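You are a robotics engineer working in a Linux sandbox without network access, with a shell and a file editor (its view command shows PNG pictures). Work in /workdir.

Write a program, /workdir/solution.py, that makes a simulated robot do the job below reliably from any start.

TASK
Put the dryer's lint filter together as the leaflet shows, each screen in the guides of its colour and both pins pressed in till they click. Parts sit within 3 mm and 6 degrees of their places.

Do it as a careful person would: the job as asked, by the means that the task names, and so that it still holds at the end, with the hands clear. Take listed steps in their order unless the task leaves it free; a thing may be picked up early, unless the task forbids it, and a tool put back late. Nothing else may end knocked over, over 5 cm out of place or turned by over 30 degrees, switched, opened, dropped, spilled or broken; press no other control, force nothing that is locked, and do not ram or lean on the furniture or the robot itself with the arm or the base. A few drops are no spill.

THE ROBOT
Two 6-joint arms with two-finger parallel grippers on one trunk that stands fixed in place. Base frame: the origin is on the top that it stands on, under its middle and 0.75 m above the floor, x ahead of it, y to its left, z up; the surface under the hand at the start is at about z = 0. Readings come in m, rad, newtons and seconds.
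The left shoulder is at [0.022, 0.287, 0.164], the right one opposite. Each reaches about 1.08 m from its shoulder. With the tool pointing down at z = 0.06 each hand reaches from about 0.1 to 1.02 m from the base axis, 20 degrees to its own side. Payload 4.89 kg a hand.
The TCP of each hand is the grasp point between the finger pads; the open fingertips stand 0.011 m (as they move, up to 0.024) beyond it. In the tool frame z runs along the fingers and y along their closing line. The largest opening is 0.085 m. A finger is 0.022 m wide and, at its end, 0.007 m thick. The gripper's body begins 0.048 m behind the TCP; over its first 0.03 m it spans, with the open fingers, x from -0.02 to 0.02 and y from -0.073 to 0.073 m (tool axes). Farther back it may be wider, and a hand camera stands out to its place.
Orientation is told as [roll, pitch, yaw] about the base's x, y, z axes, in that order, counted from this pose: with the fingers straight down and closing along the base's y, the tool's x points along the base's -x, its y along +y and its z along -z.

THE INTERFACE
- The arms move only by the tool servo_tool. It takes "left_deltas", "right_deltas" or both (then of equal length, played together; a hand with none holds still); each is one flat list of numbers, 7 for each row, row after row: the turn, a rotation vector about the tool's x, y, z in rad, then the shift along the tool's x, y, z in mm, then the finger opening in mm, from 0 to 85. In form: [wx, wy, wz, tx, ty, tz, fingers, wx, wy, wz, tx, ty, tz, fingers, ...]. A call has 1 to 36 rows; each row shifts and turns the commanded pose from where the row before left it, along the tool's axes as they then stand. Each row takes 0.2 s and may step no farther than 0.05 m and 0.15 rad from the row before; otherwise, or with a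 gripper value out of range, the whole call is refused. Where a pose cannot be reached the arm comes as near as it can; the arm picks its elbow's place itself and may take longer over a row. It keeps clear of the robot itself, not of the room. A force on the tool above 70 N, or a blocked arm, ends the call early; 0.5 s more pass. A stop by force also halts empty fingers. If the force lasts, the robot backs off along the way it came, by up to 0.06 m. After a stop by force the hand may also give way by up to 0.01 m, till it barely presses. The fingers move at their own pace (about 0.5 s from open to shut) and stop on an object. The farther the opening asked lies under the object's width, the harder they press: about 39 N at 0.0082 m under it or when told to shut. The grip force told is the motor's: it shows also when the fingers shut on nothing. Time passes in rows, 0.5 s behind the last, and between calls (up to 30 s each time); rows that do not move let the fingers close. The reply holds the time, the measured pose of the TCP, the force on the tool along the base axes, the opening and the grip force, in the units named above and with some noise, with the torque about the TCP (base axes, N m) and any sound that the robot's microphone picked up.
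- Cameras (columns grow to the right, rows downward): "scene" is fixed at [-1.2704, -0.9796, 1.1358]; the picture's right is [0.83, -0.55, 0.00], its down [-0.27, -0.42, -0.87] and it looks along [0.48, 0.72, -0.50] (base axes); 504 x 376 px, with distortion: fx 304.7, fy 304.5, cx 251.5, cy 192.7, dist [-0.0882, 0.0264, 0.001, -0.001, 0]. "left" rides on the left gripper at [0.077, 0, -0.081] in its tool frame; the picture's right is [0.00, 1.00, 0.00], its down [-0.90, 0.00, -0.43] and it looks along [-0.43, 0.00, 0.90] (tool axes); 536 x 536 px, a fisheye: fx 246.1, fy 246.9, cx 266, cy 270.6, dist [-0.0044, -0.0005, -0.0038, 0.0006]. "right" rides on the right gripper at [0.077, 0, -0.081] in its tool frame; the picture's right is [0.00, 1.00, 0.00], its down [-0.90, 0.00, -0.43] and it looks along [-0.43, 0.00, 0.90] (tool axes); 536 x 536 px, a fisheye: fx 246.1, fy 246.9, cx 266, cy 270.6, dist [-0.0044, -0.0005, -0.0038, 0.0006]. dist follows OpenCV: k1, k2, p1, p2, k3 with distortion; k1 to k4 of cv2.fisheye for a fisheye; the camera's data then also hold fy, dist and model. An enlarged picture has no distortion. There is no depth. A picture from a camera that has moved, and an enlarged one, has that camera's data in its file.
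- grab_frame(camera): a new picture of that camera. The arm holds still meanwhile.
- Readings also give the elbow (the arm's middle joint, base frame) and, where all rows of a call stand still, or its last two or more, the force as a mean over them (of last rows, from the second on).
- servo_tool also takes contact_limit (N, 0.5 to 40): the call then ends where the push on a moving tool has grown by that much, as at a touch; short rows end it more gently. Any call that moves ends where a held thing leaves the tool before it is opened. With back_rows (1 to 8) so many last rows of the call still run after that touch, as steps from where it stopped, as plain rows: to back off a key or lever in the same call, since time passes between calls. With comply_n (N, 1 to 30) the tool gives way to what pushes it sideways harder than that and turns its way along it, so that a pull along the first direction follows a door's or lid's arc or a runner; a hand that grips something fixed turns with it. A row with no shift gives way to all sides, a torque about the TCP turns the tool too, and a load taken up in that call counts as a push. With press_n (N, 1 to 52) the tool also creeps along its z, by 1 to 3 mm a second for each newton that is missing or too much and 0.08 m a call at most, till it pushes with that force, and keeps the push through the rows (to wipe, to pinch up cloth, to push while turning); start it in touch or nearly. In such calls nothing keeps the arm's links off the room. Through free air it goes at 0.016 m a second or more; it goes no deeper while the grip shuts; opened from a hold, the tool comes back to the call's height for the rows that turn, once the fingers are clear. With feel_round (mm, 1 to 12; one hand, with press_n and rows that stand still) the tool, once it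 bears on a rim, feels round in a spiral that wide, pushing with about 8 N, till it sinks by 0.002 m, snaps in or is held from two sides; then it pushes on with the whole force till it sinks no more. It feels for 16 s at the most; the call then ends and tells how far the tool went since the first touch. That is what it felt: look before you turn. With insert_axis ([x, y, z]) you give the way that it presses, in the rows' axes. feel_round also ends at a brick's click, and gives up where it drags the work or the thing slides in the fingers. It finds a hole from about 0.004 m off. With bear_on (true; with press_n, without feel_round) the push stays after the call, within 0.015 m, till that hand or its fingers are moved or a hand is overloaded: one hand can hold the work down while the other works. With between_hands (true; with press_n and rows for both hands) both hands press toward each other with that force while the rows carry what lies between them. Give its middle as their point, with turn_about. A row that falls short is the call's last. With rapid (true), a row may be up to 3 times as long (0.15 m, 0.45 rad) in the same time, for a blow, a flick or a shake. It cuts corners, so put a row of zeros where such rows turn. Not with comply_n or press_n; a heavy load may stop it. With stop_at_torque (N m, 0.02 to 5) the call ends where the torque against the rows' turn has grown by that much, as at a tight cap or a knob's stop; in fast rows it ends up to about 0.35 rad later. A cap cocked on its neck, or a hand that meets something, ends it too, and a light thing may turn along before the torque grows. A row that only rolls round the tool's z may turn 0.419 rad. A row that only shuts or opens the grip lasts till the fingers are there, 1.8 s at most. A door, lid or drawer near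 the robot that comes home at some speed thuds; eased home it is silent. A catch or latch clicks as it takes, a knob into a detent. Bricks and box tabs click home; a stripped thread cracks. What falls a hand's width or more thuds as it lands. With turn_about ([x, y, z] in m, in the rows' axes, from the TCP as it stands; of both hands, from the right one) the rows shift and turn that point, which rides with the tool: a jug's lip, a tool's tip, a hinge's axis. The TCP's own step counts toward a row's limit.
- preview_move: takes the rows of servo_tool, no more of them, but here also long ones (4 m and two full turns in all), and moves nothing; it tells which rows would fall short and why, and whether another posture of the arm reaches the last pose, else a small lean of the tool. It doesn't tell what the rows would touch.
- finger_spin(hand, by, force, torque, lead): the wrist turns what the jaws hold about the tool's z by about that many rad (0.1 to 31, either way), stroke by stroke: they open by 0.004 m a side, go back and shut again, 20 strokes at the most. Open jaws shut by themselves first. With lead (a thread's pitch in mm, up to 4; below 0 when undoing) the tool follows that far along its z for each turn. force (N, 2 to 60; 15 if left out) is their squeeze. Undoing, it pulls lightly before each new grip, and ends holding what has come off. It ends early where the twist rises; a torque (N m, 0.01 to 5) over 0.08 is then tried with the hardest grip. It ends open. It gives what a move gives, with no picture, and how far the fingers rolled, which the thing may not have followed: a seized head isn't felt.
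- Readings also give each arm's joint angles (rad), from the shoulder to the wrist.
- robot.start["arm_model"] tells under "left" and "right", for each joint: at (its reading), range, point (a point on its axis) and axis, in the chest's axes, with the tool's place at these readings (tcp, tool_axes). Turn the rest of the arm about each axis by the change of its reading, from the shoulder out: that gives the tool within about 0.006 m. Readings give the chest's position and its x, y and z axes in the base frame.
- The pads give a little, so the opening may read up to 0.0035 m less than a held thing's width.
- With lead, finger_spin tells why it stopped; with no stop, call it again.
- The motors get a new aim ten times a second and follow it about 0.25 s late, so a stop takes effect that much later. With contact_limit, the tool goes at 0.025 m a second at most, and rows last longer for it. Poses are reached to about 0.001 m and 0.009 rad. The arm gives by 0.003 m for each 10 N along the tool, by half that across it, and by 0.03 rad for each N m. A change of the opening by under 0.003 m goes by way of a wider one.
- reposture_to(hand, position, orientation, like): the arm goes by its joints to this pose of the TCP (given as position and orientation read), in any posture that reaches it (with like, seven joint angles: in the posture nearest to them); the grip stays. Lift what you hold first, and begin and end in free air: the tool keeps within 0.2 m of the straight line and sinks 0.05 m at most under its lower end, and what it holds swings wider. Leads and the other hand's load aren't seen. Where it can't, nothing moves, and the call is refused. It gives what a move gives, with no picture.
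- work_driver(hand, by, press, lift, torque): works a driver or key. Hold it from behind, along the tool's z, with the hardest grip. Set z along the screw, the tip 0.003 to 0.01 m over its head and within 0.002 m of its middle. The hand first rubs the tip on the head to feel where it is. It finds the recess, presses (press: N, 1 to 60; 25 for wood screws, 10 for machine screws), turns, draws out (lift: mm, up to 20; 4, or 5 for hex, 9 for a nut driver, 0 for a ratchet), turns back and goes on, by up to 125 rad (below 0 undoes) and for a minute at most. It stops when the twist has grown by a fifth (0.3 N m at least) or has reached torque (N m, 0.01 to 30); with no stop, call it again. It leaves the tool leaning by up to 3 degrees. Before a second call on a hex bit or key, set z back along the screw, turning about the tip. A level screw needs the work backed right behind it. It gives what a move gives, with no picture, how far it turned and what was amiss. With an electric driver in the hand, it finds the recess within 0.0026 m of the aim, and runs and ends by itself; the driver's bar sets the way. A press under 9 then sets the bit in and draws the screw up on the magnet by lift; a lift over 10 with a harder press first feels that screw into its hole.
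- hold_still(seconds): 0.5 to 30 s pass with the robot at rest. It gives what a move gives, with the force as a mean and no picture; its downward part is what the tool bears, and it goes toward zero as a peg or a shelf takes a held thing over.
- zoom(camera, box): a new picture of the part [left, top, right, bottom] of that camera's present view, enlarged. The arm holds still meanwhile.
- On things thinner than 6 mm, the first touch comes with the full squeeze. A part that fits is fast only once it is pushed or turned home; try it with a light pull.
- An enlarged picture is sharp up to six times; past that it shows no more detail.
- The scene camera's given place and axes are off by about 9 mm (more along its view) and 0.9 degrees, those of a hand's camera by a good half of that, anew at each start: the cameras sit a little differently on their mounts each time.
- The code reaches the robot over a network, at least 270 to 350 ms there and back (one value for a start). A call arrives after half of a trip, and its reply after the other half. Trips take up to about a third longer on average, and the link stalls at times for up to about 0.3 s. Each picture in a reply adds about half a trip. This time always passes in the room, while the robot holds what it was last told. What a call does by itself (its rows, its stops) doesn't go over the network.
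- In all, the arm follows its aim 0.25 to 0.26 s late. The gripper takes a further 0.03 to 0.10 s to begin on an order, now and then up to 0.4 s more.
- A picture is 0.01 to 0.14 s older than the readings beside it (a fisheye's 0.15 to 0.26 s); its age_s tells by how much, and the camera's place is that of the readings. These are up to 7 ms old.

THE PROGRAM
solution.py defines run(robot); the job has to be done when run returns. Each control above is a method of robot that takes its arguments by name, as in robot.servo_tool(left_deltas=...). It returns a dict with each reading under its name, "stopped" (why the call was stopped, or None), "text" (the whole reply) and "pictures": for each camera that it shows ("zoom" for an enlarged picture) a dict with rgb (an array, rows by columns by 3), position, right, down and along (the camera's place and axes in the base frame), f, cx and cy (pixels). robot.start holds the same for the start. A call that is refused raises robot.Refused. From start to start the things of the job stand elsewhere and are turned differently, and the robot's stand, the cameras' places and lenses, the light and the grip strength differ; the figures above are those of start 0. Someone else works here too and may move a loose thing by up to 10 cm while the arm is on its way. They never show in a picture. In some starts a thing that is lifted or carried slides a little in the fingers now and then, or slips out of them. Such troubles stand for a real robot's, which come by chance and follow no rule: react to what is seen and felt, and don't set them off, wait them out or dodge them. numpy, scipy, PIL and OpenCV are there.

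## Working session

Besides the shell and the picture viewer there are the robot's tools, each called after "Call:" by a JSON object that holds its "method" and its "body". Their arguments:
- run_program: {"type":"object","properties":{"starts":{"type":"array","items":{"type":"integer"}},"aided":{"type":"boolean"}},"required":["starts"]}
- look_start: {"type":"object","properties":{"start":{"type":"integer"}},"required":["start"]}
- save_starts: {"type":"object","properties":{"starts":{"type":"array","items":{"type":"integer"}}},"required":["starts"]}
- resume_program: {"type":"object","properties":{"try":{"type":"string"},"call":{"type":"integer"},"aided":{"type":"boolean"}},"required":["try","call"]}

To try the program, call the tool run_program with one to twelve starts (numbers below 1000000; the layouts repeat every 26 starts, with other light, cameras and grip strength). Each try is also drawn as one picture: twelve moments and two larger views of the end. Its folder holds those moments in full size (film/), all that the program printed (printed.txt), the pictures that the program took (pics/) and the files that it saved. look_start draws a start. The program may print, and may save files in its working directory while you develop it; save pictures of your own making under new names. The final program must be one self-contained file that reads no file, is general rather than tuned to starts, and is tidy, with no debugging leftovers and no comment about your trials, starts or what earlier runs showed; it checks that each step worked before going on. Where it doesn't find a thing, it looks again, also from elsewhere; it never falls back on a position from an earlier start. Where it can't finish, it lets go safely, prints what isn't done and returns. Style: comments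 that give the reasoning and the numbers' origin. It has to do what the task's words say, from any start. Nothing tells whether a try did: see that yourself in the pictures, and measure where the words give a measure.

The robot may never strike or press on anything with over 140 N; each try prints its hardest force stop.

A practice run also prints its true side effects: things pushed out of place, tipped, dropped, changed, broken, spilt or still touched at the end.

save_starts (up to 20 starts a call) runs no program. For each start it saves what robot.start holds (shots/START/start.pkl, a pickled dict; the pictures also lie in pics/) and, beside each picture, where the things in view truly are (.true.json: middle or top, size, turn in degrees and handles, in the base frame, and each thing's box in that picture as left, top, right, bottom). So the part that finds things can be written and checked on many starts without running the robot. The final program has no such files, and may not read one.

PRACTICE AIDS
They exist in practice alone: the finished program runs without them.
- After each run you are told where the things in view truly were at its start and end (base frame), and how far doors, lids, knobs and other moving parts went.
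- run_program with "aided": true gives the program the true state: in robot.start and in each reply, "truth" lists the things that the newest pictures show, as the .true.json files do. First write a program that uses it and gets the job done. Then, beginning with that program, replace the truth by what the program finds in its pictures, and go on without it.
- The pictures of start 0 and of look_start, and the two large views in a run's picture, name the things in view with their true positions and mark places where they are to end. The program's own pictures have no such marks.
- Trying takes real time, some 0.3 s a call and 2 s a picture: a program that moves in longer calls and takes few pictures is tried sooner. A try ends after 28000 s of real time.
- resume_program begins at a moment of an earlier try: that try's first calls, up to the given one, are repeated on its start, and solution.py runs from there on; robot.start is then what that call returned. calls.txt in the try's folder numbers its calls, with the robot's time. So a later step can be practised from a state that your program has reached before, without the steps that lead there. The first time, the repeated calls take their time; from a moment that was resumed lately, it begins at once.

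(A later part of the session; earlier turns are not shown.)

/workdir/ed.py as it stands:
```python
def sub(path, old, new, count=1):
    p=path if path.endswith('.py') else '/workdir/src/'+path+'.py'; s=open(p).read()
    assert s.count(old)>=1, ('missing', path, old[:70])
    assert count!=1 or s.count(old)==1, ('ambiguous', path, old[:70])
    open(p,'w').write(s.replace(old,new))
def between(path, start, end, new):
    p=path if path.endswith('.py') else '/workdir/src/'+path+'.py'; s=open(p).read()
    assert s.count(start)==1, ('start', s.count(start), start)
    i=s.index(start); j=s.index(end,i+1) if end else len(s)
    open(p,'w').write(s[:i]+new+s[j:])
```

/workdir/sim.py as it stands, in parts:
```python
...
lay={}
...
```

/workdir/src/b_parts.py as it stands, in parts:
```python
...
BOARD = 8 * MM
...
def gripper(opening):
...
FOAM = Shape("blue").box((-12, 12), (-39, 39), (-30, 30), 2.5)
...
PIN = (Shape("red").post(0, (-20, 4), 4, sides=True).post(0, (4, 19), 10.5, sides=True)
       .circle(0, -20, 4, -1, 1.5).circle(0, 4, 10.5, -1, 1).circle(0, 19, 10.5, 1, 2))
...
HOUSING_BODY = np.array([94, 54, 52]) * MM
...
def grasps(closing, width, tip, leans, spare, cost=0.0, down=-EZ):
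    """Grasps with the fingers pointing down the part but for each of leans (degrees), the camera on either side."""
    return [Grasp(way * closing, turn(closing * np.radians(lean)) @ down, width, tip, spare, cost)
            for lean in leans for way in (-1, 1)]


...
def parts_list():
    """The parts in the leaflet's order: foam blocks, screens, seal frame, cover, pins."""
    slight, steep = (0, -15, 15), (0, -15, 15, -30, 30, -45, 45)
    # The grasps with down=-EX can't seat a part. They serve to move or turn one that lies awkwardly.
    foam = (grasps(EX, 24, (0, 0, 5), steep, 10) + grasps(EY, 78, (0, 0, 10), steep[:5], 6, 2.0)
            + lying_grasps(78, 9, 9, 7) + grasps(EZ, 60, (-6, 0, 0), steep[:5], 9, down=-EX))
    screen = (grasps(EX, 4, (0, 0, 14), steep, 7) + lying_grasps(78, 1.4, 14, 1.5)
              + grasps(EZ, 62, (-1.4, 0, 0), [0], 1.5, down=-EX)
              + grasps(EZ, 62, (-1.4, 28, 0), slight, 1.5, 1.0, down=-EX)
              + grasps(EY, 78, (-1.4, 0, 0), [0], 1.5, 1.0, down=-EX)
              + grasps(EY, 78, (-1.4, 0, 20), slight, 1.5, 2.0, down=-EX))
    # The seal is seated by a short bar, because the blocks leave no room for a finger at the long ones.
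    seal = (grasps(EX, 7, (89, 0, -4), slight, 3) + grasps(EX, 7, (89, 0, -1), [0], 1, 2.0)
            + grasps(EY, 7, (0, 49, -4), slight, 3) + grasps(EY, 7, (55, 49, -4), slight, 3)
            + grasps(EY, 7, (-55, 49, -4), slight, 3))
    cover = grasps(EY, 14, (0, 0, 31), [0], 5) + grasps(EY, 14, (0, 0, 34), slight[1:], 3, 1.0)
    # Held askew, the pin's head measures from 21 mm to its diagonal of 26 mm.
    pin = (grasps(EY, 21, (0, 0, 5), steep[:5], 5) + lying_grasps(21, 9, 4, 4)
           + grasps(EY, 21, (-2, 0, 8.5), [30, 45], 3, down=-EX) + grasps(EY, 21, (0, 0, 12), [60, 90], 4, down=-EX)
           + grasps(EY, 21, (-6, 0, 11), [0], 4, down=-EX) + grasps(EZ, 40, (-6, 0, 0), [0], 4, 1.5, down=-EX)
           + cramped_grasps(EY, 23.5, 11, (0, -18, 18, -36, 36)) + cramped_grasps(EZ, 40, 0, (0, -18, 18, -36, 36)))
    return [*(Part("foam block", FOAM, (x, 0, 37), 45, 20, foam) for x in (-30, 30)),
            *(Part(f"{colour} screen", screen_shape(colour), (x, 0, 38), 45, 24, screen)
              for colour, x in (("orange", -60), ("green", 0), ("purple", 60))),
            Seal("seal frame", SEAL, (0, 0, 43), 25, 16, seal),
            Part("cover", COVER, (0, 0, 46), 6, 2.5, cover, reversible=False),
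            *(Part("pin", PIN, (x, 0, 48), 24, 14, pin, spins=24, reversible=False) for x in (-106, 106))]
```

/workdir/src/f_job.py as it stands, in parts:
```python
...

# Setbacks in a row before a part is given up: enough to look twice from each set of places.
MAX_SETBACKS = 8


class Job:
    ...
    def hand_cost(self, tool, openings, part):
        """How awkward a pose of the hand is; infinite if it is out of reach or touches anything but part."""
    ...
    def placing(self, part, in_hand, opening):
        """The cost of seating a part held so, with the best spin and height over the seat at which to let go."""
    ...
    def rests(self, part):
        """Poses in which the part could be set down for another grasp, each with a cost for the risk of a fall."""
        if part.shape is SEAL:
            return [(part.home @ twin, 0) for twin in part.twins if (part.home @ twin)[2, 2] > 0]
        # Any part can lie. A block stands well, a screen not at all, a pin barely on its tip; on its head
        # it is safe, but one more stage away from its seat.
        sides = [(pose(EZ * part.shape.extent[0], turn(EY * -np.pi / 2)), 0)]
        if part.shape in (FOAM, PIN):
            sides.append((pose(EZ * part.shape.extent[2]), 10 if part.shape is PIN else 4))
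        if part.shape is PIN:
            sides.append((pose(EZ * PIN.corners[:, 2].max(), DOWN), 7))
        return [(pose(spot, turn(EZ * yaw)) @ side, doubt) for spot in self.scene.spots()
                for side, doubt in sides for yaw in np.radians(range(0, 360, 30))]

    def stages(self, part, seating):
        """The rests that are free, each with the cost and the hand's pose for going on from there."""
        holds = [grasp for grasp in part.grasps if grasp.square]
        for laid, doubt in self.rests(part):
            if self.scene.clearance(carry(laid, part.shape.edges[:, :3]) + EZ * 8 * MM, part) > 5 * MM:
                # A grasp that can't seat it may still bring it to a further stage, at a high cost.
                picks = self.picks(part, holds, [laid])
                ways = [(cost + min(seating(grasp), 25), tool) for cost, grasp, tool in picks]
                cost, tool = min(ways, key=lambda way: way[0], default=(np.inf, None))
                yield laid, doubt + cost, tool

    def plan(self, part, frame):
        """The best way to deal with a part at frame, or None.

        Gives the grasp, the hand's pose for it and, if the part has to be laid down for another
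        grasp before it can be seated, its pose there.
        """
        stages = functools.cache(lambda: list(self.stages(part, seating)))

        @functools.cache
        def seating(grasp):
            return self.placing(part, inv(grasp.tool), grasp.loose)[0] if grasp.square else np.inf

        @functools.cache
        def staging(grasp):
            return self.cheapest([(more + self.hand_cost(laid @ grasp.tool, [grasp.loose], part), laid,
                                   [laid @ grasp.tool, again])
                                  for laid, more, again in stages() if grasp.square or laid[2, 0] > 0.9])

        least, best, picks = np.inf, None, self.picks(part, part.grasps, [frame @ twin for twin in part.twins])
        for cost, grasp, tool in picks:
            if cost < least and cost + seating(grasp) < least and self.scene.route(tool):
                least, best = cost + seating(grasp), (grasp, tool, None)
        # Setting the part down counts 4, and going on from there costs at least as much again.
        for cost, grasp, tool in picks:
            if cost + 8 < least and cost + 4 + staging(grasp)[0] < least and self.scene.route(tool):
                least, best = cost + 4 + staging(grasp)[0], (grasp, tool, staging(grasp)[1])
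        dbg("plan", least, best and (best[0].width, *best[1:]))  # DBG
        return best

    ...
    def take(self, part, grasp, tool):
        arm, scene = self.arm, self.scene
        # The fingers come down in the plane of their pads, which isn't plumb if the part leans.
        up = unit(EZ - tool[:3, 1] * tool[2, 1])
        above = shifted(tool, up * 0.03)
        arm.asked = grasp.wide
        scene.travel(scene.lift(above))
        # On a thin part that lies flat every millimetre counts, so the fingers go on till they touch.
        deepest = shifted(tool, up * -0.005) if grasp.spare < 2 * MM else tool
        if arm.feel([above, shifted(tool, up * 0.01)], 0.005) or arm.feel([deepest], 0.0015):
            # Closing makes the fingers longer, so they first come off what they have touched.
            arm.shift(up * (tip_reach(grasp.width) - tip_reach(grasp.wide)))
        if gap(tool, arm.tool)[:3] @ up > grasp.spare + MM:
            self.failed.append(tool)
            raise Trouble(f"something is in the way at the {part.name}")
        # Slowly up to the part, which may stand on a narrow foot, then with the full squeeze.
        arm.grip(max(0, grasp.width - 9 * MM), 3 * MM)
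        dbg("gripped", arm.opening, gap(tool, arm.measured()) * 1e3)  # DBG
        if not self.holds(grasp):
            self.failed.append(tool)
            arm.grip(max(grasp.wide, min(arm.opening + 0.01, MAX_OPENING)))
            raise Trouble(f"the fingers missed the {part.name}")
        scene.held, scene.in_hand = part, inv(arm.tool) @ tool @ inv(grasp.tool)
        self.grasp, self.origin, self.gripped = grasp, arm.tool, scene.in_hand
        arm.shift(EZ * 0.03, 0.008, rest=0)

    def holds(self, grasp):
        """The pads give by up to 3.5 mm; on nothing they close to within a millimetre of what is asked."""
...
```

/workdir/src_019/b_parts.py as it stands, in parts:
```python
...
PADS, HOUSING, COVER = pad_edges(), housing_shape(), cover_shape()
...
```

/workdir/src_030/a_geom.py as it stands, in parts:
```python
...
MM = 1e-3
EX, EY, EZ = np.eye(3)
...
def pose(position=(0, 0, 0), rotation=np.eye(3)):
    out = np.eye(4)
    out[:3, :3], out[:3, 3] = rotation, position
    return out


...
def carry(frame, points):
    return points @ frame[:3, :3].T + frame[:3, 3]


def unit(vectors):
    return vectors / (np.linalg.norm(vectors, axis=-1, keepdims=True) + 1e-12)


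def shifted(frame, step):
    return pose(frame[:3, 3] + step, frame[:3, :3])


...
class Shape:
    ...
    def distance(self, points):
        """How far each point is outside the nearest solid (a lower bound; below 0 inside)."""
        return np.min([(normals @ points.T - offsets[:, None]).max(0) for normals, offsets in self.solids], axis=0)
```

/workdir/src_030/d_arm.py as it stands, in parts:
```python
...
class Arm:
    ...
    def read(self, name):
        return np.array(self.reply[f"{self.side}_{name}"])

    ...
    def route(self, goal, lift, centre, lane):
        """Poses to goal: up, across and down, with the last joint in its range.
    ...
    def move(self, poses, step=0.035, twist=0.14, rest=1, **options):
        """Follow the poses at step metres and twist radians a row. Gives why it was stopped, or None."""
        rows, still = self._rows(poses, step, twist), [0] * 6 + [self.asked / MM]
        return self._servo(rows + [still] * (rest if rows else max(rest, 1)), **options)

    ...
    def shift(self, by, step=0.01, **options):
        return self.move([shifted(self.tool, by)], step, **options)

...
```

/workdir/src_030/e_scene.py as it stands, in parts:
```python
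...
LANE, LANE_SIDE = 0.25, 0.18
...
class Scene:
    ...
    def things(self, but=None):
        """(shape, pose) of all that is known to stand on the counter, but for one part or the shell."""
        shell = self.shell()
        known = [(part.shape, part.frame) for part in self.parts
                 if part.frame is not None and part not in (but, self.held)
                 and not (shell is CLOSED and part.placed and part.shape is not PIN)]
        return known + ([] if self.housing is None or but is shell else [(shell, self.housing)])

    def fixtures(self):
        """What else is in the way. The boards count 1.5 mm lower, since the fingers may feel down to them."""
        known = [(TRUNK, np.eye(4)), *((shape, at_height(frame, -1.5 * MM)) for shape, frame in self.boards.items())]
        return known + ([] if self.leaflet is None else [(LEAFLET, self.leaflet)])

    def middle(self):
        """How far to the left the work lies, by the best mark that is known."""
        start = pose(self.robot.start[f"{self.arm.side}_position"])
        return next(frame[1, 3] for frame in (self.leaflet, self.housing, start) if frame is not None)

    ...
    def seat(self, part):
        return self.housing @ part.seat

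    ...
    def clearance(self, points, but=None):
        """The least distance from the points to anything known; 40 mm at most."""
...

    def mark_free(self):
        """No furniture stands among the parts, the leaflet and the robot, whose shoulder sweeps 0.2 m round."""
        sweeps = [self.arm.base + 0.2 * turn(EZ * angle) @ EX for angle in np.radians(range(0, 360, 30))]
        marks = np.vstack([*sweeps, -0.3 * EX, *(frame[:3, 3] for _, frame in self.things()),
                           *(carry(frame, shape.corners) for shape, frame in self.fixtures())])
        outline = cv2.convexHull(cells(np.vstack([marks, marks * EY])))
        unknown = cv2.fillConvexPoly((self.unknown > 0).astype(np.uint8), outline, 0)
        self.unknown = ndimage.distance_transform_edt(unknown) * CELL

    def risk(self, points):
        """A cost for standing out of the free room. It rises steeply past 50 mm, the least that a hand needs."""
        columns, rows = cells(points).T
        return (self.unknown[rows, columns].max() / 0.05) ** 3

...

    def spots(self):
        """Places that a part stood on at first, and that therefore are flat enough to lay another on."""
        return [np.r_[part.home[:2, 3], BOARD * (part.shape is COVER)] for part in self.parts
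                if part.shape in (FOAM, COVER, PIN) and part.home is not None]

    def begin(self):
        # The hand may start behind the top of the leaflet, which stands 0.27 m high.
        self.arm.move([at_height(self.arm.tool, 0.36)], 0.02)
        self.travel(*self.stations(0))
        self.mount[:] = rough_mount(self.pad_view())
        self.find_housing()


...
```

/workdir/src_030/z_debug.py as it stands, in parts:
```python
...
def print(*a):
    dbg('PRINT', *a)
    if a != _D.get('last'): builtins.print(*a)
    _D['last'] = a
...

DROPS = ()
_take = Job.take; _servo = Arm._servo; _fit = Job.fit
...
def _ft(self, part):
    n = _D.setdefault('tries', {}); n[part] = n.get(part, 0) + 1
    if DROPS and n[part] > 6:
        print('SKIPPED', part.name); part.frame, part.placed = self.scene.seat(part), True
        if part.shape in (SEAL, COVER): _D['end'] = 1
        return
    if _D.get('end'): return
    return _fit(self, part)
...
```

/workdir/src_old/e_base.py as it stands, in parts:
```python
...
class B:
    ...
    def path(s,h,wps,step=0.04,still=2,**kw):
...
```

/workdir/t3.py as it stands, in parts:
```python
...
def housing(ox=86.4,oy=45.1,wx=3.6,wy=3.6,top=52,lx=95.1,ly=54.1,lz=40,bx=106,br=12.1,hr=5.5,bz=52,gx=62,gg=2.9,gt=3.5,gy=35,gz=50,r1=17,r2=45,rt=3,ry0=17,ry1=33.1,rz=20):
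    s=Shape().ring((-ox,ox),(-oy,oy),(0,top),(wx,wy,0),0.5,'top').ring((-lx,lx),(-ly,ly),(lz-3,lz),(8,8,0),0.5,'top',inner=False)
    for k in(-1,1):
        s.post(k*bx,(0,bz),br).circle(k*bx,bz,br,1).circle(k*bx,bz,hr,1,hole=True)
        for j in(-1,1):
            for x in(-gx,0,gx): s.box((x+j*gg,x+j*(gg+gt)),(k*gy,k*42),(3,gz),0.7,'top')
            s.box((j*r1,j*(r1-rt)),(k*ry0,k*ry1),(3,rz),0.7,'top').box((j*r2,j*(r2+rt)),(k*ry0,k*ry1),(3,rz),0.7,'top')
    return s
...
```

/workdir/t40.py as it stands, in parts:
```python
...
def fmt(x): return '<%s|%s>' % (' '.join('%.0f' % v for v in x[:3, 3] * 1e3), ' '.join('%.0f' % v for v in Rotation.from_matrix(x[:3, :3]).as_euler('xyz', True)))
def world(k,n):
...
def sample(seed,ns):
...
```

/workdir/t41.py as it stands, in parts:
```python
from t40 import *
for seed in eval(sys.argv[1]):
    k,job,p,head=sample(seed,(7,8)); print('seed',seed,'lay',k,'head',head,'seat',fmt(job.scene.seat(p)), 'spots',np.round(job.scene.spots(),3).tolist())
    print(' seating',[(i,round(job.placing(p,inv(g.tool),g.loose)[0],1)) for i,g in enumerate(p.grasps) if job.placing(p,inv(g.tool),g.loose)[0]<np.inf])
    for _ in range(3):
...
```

```bash
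cd /workdir && cp -r src src_031 && cat > /tmp/e.py <<'EOF'
from ed import *
sub('f_job','''        # Any part can lie. A block stands well, a screen not at all, a pin barely on its tip; on its head
        # it is safe, but one more stage away from its seat.
''','''        # Any part can lie. A block stands well, a pin well on its head and barely on its tip, a screen not at all.
''')
sub('f_job','DOWN), 7))','DOWN), 1))')
sub('f_job','''MAX_SETBACKS = 8
''','''MAX_SETBACKS = 12
# The cost of laying a part down for another grasp; an upright hand with room all round costs about 1.
REGRASP = 4.0
''')
sub('f_job','''enough to look twice from each set of places.''','''enough to look thrice from each set of places and regrasp thrice.''')
s=open('src/f_job.py').read()
a=s.index('    def stages('); b=s.index('    def plan(')
s=s[:a]+'''    def stages(self, part, seating):
        """The rests that are free, each with the cost of going on from there to the seat and the hand's next pose."""
        holds = [grasp for grasp in part.grasps if grasp.square]
        rests = [(laid, doubt, self.picks(part, holds, [laid])) for laid, doubt in self.rests(part)
                 if self.scene.clearance(carry(laid, part.shape.edges[:, :3]) + EZ * 8 * MM, part) > 5 * MM]
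        onward = {grasp: seating(grasp) for _, _, picks in rests for _, grasp, _ in picks}
        # A grasp that can't seat the part may still bring it to a better rest; each round looks one rest further.
        for _ in range(3):
            stages = []
            for laid, doubt, picks in filter(lambda rest: rest[2], rests):
                cost, grasp, tool = min(picks, key=lambda pick: pick[0] + onward[pick[1]])
                more = doubt + cost + onward[grasp]
                stages.append((laid, more, tool))
                for cost, grasp, _ in picks:
                    onward[grasp] = min(onward[grasp], REGRASP + cost - grasp.cost + more)
        return stages

'''+s[b:]
open('src/f_job.py','w').write(s)
sub('f_job','''        # Setting the part down counts 4, and going on from there costs at least as much again.
        for cost, grasp, tool in picks:
            if cost + 8 < least and cost + 4 + staging(grasp)[0] < least and self.scene.route(tool):
                least, best = cost + 4 + staging(grasp)[0], (grasp, tool, staging(grasp)[1])
''','''        # Going on from a rest costs no less than getting there, which spares most of the search.
        for cost, grasp, tool in picks:
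            if cost + 2 * REGRASP < least and cost + staging(grasp)[0] < least and self.scene.route(tool):
                least, best = cost + staging(grasp)[0], (grasp, tool, staging(grasp)[1])
''')
sub('f_job','''[(more + self.hand_cost(laid @ grasp.tool, [grasp.loose], part), laid,''','''[(REGRASP + more + self.hand_cost(laid @ grasp.tool, [grasp.loose], part), laid,''')
sub('f_job','''        up = unit(EZ - tool[:3, 1] * tool[2, 1])
''','''        up = unit(EZ - tool[:3, 1] * tool[2, 1])
        fingers = carry(tool, gripper(grasp.wide).edges[:, :3])
        if scene.way_out(fingers).any():
            up = -tool[:3, 2]
''')
sub('f_job','''        # The fingers come down in the plane of their pads, which isn't plumb if the part leans.
''','''        # The fingers come down in the plane of their pads, which isn't plumb if the part leans.
        # Under the housing's flange they only get along their own length.
''')
sub('f_job','''        arm.shift(EZ * 0.03, 0.008, rest=0)

    def holds''','''        out = scene.way_out(np.vstack([fingers, carry(part.frame, part.shape.edges[:, :3])]))
        arm.move([shifted(arm.tool, out + EZ * high) for high in (0.004, 0.03)], 0.008, rest=0)

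    def holds''')
sub('e_scene','''    def mark_free(self):''','''    def way_out(self, points):
        """The level step that brings the points out from under the flange, which juts out by 10 mm at 34 mm high."""
        local = carry(inv(self.housing), points)
        depth = HOUSING_BODY[:2] + 2 * MM - np.abs(local[:, :2])
        under = depth.min(1) * ((local[:, 2] < 0.034) & (depth.min(1) < 0.014))
        worst = under.argmax()
        axis = depth[worst].argmin()
        return self.housing[:3, axis] * np.sign(local[worst, axis]) * max(0, under[worst])

    def mark_free(self):''')
EOF
python3 -c "import sys; sys.path.insert(0,'.'); exec(open('/tmp/e.py').read())"; ./build.sh
cat > t44.py <<'EOF'
from t40 import *
for seed in eval(sys.argv[2]):
    k,job,p,head=sample(seed,eval(sys.argv[1])); sc=job.scene
    pk=job.picks(p,p.grasps,[p.frame@t for t in p.twins]); pts=carry(p.frame,p.shape.edges[:,:3])
    print(seed,k,head,fmt(p.frame),'picks',[(round(c,1),p.grasps.index(g)) for c,g,t in pk][:5])
    for sh,f in sc.things(p)+sc.fixtures():
        d=sh.distance(carry(inv(f),pts))
        if d.min()<.03: print('    ',sh.colour,np.round(sh.extent*1e3),'%.0f'%(d.min()*1e3),'at',np.round(p.shape.edges[d.argmin(),:3]*1e3), fmt(inv(p.frame)@f))
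EOF
export OMP_NUM_THREADS=1 OPENBLAS_NUM_THREADS=1; python3 t44.py "(0,1)" "(5,26,34,43,55,74)"; python3 t44.py "(2,3,4)" "(65,)"; python3 t41.py "(10,11,68)" | grep -v seating
```

```text
1976 solution.py
5 17 False <424 126 12|5 -90 0> picks []
     orange [ 2. 39. 31.] 30 at [-12.  39. -11.] <27 77 52|-90 -5 -90>
     None [110.  85.  34.] 3 at [-12.  39.   0.] <-14 136 102|-90 85 -90>
     None [ 60. 212. 305.] 4 at [-12. -35. -30.] <-12 -117 -30|-174 60 -174>
26 22 False <253 39 12|-160 -90 0> picks [(np.float64(0.7), 34), (np.float64(0.7), 35), (np.float64(0.8), 37), (np.float64(0.8), 38), (np.float64(0.8), 34)]
     None [118.  54.  52.] 5 at [ -8.  39. -30.] <-12 107 -9|90 -60 90>
     None [110.  85.  34.] 30 at [ -8. -39.  30.] <-14 -129 114|90 -68 90>
34 1 False <423 79 12|175 -90 0> picks []
     None [118.  54.  52.] 3 at [ 12.  -8. -30.] <-12 62 -99|90 17 90>
     None [ 60. 212. 305.] 6 at [-12. -35.  30.] <-12 57 45|-10 -60 -171>
43 13 False <501 350 12|46 -90 0> picks [(np.float64(12.1), 37), (np.float64(12.1), 38), (np.float64(12.3), 36), (np.float64(12.3), 39)]
     None [110.  85.  34.] 22 at [-8. 39. 30.] <-14 52 197|-90 47 -90>
55 25 False <199 122 12|178 -90 0> picks []
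     blue [12. 39. 30.] 17 at [-8. 39. 30.] <25 73 82|90 6 90>
     red [10. 10. 20.] 21 at [ -8.  39. -30.] <8 64 -50|90 7 90>
     red [10. 10. 20.] 26 at [-12. -31. -30.] <8 -32 -66|90 -47 90>
     None [118.  54.  52.] 10 at [12. -4. 30.] <-12 103 79|90 6 90>
74 5 False <295 232 20|-156 -90 0> picks []
     orange [ 2. 39. 31.] 5 at [-12.  39.  26.] <19 64 62|90 25 90>
     purple [ 2. 39. 31.] 16 at [-12.   8.  30.] <19 14 86|90 25 90>
     red [10. 10. 20.] 23 at [ -8. -39. -30.] <10 -66 -49|90 -27 90>
     None [110.  85.  34.] 1 at [-12. -35. -30.] <-22 -9 36|90 -65 90>
65 4 False <249 113 2|-32 -90 0> picks []
     blue [12. 39. 30.] 25 at [  0. -39. -31.] <35 -99 -55|90 65 90>
     red [10. 10. 20.] 19 at [-2. 16. 31.] <18 14 54|-90 -34 -90>
     None [118.  54.  52.] 20 at [  0. -39. -31.] <-2 -86 -82|90 65 90>
     None [110.  85.  34.] 6 at [ 0. 39. 31.] <-4 152 23|90 58 90>
seed 10 lay 20 head True seat <418 -46 48|0 0 -1> spots [[0.25, 0.317, 0.0], [0.472, 0.287, 0.0], [0.391, -0.254, 0.008], [0.384, 0.039, 0.0], [0.228, 0.109, 0.0]]
  at <197 116 19|180 0 -175> cost 25.7 grasp 20 tool <216 112 23|180 -60 170> laid <228 109 11|-150 -90 0>
  at <228 109 11|-150 -90 0> cost 18.7 grasp 8 tool <251 122 23|-180 -60 -150> laid <228 109 20|0 0 -150>
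  at <228 109 20|0 0 -150> cost 0.9 grasp 0 tool <228 109 49|-180 0 -150> laid False
seed 11 lay 3 head False seat <122 -3 48|0 0 -14> spots [[0.155, 0.288, 0.0], [0.502, 0.253, 0.0], [0.375, -0.288, 0.008], [0.154, 0.119, 0.0], [0.425, -0.009, 0.0]]
  at <207 63 10|53 -90 0> cost 24.4 grasp 21 tool <210 66 30|-180 -30 -127> laid <154 119 10|180 -90 0>
  at <154 119 10|180 -90 0> cost 18.9 grasp 8 tool <180 119 23|180 -60 180> laid <154 119 20|0 0 0>
  at <154 119 20|0 0 0> cost 0.9 grasp 0 tool <154 119 49|180 0 0> laid False
seed 68 lay 12 head True seat <415 -14 48|0 0 -172> spots [[0.088, 0.158, 0.0], [0.264, 0.298, 0.0], [0.382, -0.32, 0.008], [0.143, -0.017, 0.0], [0.14, -0.097, 0.0]]
  at <164 -91 19|180 0 64> cost 31.8 grasp 26 tool <164 -91 31|-180 -0 -161> laid <143 -17 19|180 0 90>
  at <143 -17 19|180 0 90> cost 26.0 grasp 20 tool <143 2 23|-180 -60 -90> laid <88 158 10|150 -90 0>
  at <88 158 10|150 -90 0> cost 18.7 grasp 7 tool <111 145 23|180 -60 150> laid <88 158 20|0 0 150>
```

```bash
cd /workdir && cat > /tmp/e.py <<'EOF'
from ed import *
sub('b_parts','''steep[:5], 9, down=-EX))
''','''steep[:5], 9, down=-EX)
            + grasps(EZ, 60, (0, 25, 0), steep[:5], 4, 2.0, down=-EX)
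            + grasps(EY, 78, (0, 0, 0), steep[:5], 4, 2.0, down=-EX))
''')
EOF
python3 -c "import sys; sys.path.insert(0,'.'); exec(open('/tmp/e.py').read())"
export OMP_NUM_THREADS=1 OPENBLAS_NUM_THREADS=1; python3 t40.py "(0,1)" "(5,26,34,43,55,74)"
cat > t45.py <<'EOF'
from t40 import *
k,job,p,head=sample(26,(0,1)); sc=job.scene
print(fmt(sc.seat(p)),np.round(sc.spots(),3).tolist())
seating=functools.cache(lambda g: job.placing(p,inv(g.tool),g.loose)[0])
print([(i,round(float(seating(g)),1)) for i,g in enumerate(p.grasps) if seating(g)<np.inf])
for c,g,t in job.picks(p,p.grasps,[p.frame@t for t in p.twins])[:3]:
    print(c,fmt(t),sc.route(t) is not None)
    for laid,more,again in sorted(job.stages(p,seating),key=lambda s:s[1])[:8]: print('  ',fmt(laid),more,job.hand_cost(laid@g.tool,[g.loose],p),sc.route(laid@g.tool) is not None,sc.route(again) is not None)
EOF
python3 t45.py
```

```text
(5, 17, False, '<424 126 12|5 -90 0>') [14.7  7. ] True
(26, 22, False, '<253 39 12|-160 -90 0>') [inf] False
(34, 1, False, '<423 79 12|175 -90 0>') [15.2  9.1] True
(43, 13, False, '<501 350 12|46 -90 0>') [17.7  7.3] True
(55, 25, False, '<199 122 12|178 -90 0>') [13.1  7.1] True
(74, 5, False, '<295 232 20|-156 -90 0>') [13.5  0.3] True
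fail 1 of 6 stages [0 0 5] t 5.93796443939209
<251 -60 37|0 0 -10> [[0.259, 0.102, 0.0], [0.158, 0.289, 0.0], [0.385, -0.31, 0.008]]
[(0, 0.0), (1, 0.0), (2, 0.4), (3, 0.4), (4, 0.4), (5, 0.4), (6, 0.8), (7, 0.8), (8, 0.8), (9, 0.8), (10, 1.7), (11, 2.6), (12, 2.6), (13, 1.7), (14, 1.3), (15, 1.3), (16, 1.9), (17, 1.9), (18, 1.9), (19, 1.9), (20, 2.6), (21, 2.6), (22, 2.6), (23, 2.6), (24, 2.5), (25, 2.5), (26, 3.0), (27, 2.8), (28, 3.8), (29, 3.2), (30, 4.7), (31, 3.7), (33, 5.1)]
0.6830148816827801 <253 39 25|180 0 110> True
0.6830148816827801 <253 39 25|180 0 110> True
0.7785402632235424 <251 43 24|180 15 110> True
```

```bash
cd /workdir && cat > /tmp/e.py <<'EOF'
from ed import *
s=open('src/e_scene.py').read()
a=s.index('    def spots('); b=s.index('    def begin(')
s=s[:a]+'''    def spots(self):
        """Flat places to lay a part on: where a part stood at first, and the two roomiest among the parts."""
        grid = [np.array([LANE + x, self.middle() + y, 0])
                for x in np.linspace(-0.12, 0.12, 7) for y in np.linspace(-0.3, 0.3, 13)]
        patch = 0.035 * np.array(list(itertools.product(range(-2, 3), range(-2, 3), [0])))
        grid.sort(key=lambda spot: self.risk(spot + patch) - sum(self.clearance(spot + step) for step in patch[:, None]))
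        return grid[:2] + [np.r_[part.home[:2, 3], BOARD * (part.shape is COVER)] for part in self.parts
                           if part.shape in (FOAM, COVER, PIN) and part.home is not None]

'''+s[b:]
open('src/e_scene.py','w').write(s)
EOF
python3 -c "import sys; sys.path.insert(0,'.'); exec(open('/tmp/e.py').read())"
export OMP_NUM_THREADS=1 OPENBLAS_NUM_THREADS=1; python3 t40.py "(0,1)" "(26,)"
cat > t46.py <<'EOF'
from t40 import *
for k in range(26):
    o=[]
    for n in (0,3,8):
        job,p=world(k,n); t=time.time(); s=job.scene.spots()[:2]; o.append((np.round(np.array(s)[:,:2]*1e3).astype(int).tolist(), round(time.time()-t,1)))
    print(k,o)
    names=[x for x in lay[k] if not re.search('filter|screen|pin|seal|trolley|drawer|door',x[0]) and x[1][0]<.5 and abs(x[1][1]-job.scene.middle())<.55]
    if names: print('     ',[(x[0],x[1].tolist()) for x in names])
EOF
python3 t46.py
```

```text
(26, 22, False, '<253 39 12|-160 -90 0>') [12.6  8. ] True
fail 0 of 1 stages [0 0 1] t 3.5590567588806152
0 [([[130, -182], [130, -282]], 0.5), ([[130, -182], [370, 18]], 0.5), ([[370, 18], [330, 18]], 0.3)]
1 [([[130, -82], [130, -132]], 0.3), ([[170, 68], [130, 118]], 0.3), ([[170, 68], [130, 118]], 0.3)]
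2 [([[130, -143], [130, -193]], 0.3), ([[130, 157], [130, 107]], 0.3), ([[330, 57], [370, 57]], 0.2)]
3 [([[130, -182], [130, -132]], 0.3), ([[130, -182], [130, 218]], 0.4), ([[130, 168], [130, 118]], 0.3)]
4 [([[130, -132], [130, 268]], 0.3), ([[130, 168], [130, 118]], 0.5), ([[130, 168], [130, 118]], 0.5)]
5 [([[370, -42], [330, -42]], 0.7), ([[130, 158], [130, 208]], 0.7), ([[130, 158], [130, 208]], 0.4)]
6 [([[130, 18], [130, -32]], 0.6), ([[130, 68], [130, 118]], 0.6), ([[130, 68], [130, 18]], 0.5)]
7 [([[130, -182], [130, -232]], 0.6), ([[130, -182], [130, -232]], 0.3), ([[130, 118], [130, -182]], 0.2)]
8 [([[330, -32], [370, -32]], 0.3), ([[330, 68], [370, 68]], 0.3), ([[330, 68], [330, 18]], 0.2)]
9 [([[130, -182], [370, 18]], 0.5), ([[130, -182], [370, 18]], 0.6), ([[130, -182], [370, 18]], 0.4)]
10 [([[130, -182], [130, -282]], 0.3), ([[130, 118], [130, 168]], 0.3), ([[130, 118], [130, 168]], 0.3)]
11 [([[130, 118], [130, 168]], 0.5), ([[130, 118], [130, 168]], 0.4), ([[130, 118], [130, 68]], 0.2)]
12 [([[130, -182], [130, -132]], 0.3), ([[130, 118], [130, 68]], 0.3), ([[130, 118], [130, 68]], 0.2)]
13 [([[130, 68], [130, 118]], 0.3), ([[130, 118], [130, 168]], 0.3), ([[130, 118], [130, 68]], 0.2)]
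14 [([[130, -82], [130, -32]], 0.3), ([[130, -82], [130, -32]], 0.3), ([[130, -82], [130, -32]], 0.2)]
15 [([[130, -132], [130, -182]], 0.3), ([[130, 118], [130, -132]], 0.3), ([[130, -282], [130, -232]], 0.2)]
16 [([[130, 218], [130, 268]], 0.3), ([[130, -32], [130, 68]], 0.3), ([[130, -32], [130, 68]], 0.2)]
17 [([[130, -87], [130, -37]], 0.4), ([[130, 163], [130, -87]], 0.5), ([[130, 63], [130, 113]], 0.2)]
18 [([[130, 268], [130, -182]], 0.3), ([[130, 68], [130, 18]], 0.3), ([[130, 68], [130, 18]], 0.2)]
19 [([[290, 63], [250, 63]], 0.3), ([[130, 113], [170, 63]], 0.3), ([[130, 113], [130, 63]], 0.2)]
20 [([[130, 68], [130, 118]], 0.3), ([[130, 68], [130, 118]], 0.3), ([[130, 68], [130, 118]], 0.2)]
21 [([[130, -132], [130, -82]], 0.3), ([[130, 118], [130, -132]], 0.3), ([[130, 118], [130, 68]], 0.3)]
22 [([[130, 118], [130, 68]], 0.3), ([[130, 118], [130, 168]], 0.3), ([[130, 118], [130, 168]], 0.2)]
23 [([[330, 68], [370, 68]], 0.3), ([[130, 218], [130, 268]], 0.3), ([[130, 168], [130, 118]], 0.2)]
24 [([[130, -432], [130, -482]], 0.3), ([[130, -432], [130, -482]], 0.3), ([[130, -432], [130, -482]], 0.2)]
25 [([[130, -32], [130, -82]], 0.3), ([[130, 268], [130, -32]], 0.3), ([[130, 18], [130, 68]], 0.2)]
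```

```bash
cd /workdir && cat > /tmp/e.py <<'EOF'
from ed import *
s=open('src/e_scene.py').read()
a=s.index('    def spots('); b=s.index('    def begin(')
s=s[:a]+'''    def spots(self):
        """Flat places to lay a part on: the two roomiest beside the lane, and where parts stood at first."""
        def crowded(spot):
            patch = spot + 0.035 * np.array(list(itertools.product(range(-2, 3), range(-2, 3), [0])))
            # Within 0.25 m of the arm's foot the hand can hardly lean.
            by_foot = np.linalg.norm(spot - self.arm.base) < 0.25
            return by_foot + self.risk(patch) - sum(map(self.clearance, patch[:, None]))

        grid = [np.array([LANE + x, self.middle() + y, 0])
                for x in np.linspace(-0.12, 0.12, 7) for y in np.linspace(-0.3, 0.3, 13)]
        homes = [np.r_[part.home[:2, 3], BOARD * (part.shape is COVER)] for part in self.parts
                 if part.shape in (FOAM, COVER, PIN) and part.home is not None]
        return sorted(grid, key=crowded)[:2] + homes

'''+s[b:]
open('src/e_scene.py','w').write(s)
EOF
python3 -c "import sys; sys.path.insert(0,'.'); exec(open('/tmp/e.py').read())"; ./build.sh;  grep -n "def spots" -A3 src_030/e_scene.py
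```

```text
1987 solution.py
320:    def spots(self):
321-        """Places that a part stood on at first, and that therefore are flat enough to lay another on."""
322-        return [np.r_[part.home[:2, 3], BOARD * (part.shape is COVER)] for part in self.parts
323-                if part.shape in (FOAM, COVER, PIN) and part.home is not None]
```

```bash
cd /workdir && sed -i 's/n\[part\] > 6/n[part] > 9/' src/z_debug.py && ./build.sh && sed -i 's/^DROPS = ()/DROPS = (0, 1, 7, 8)/' solution.py && awk 'length>120 && !/DBG/' src/[a-f]*.py
(OMP_NUM_THREADS=1 OPENBLAS_NUM_THREADS=1 nohup nice sh -c 'python3 sim.py > sim.txt; python3 t40.py "(7,8)" "range(120)" > map_pin.txt; python3 t40.py "(2,3,4)" "range(150)" > map_screen.txt; python3 t40.py "(0,1)" "range(150)" > map_foam.txt' >/dev/null 2>&1 &)
```

```text
1987 solution.py
```

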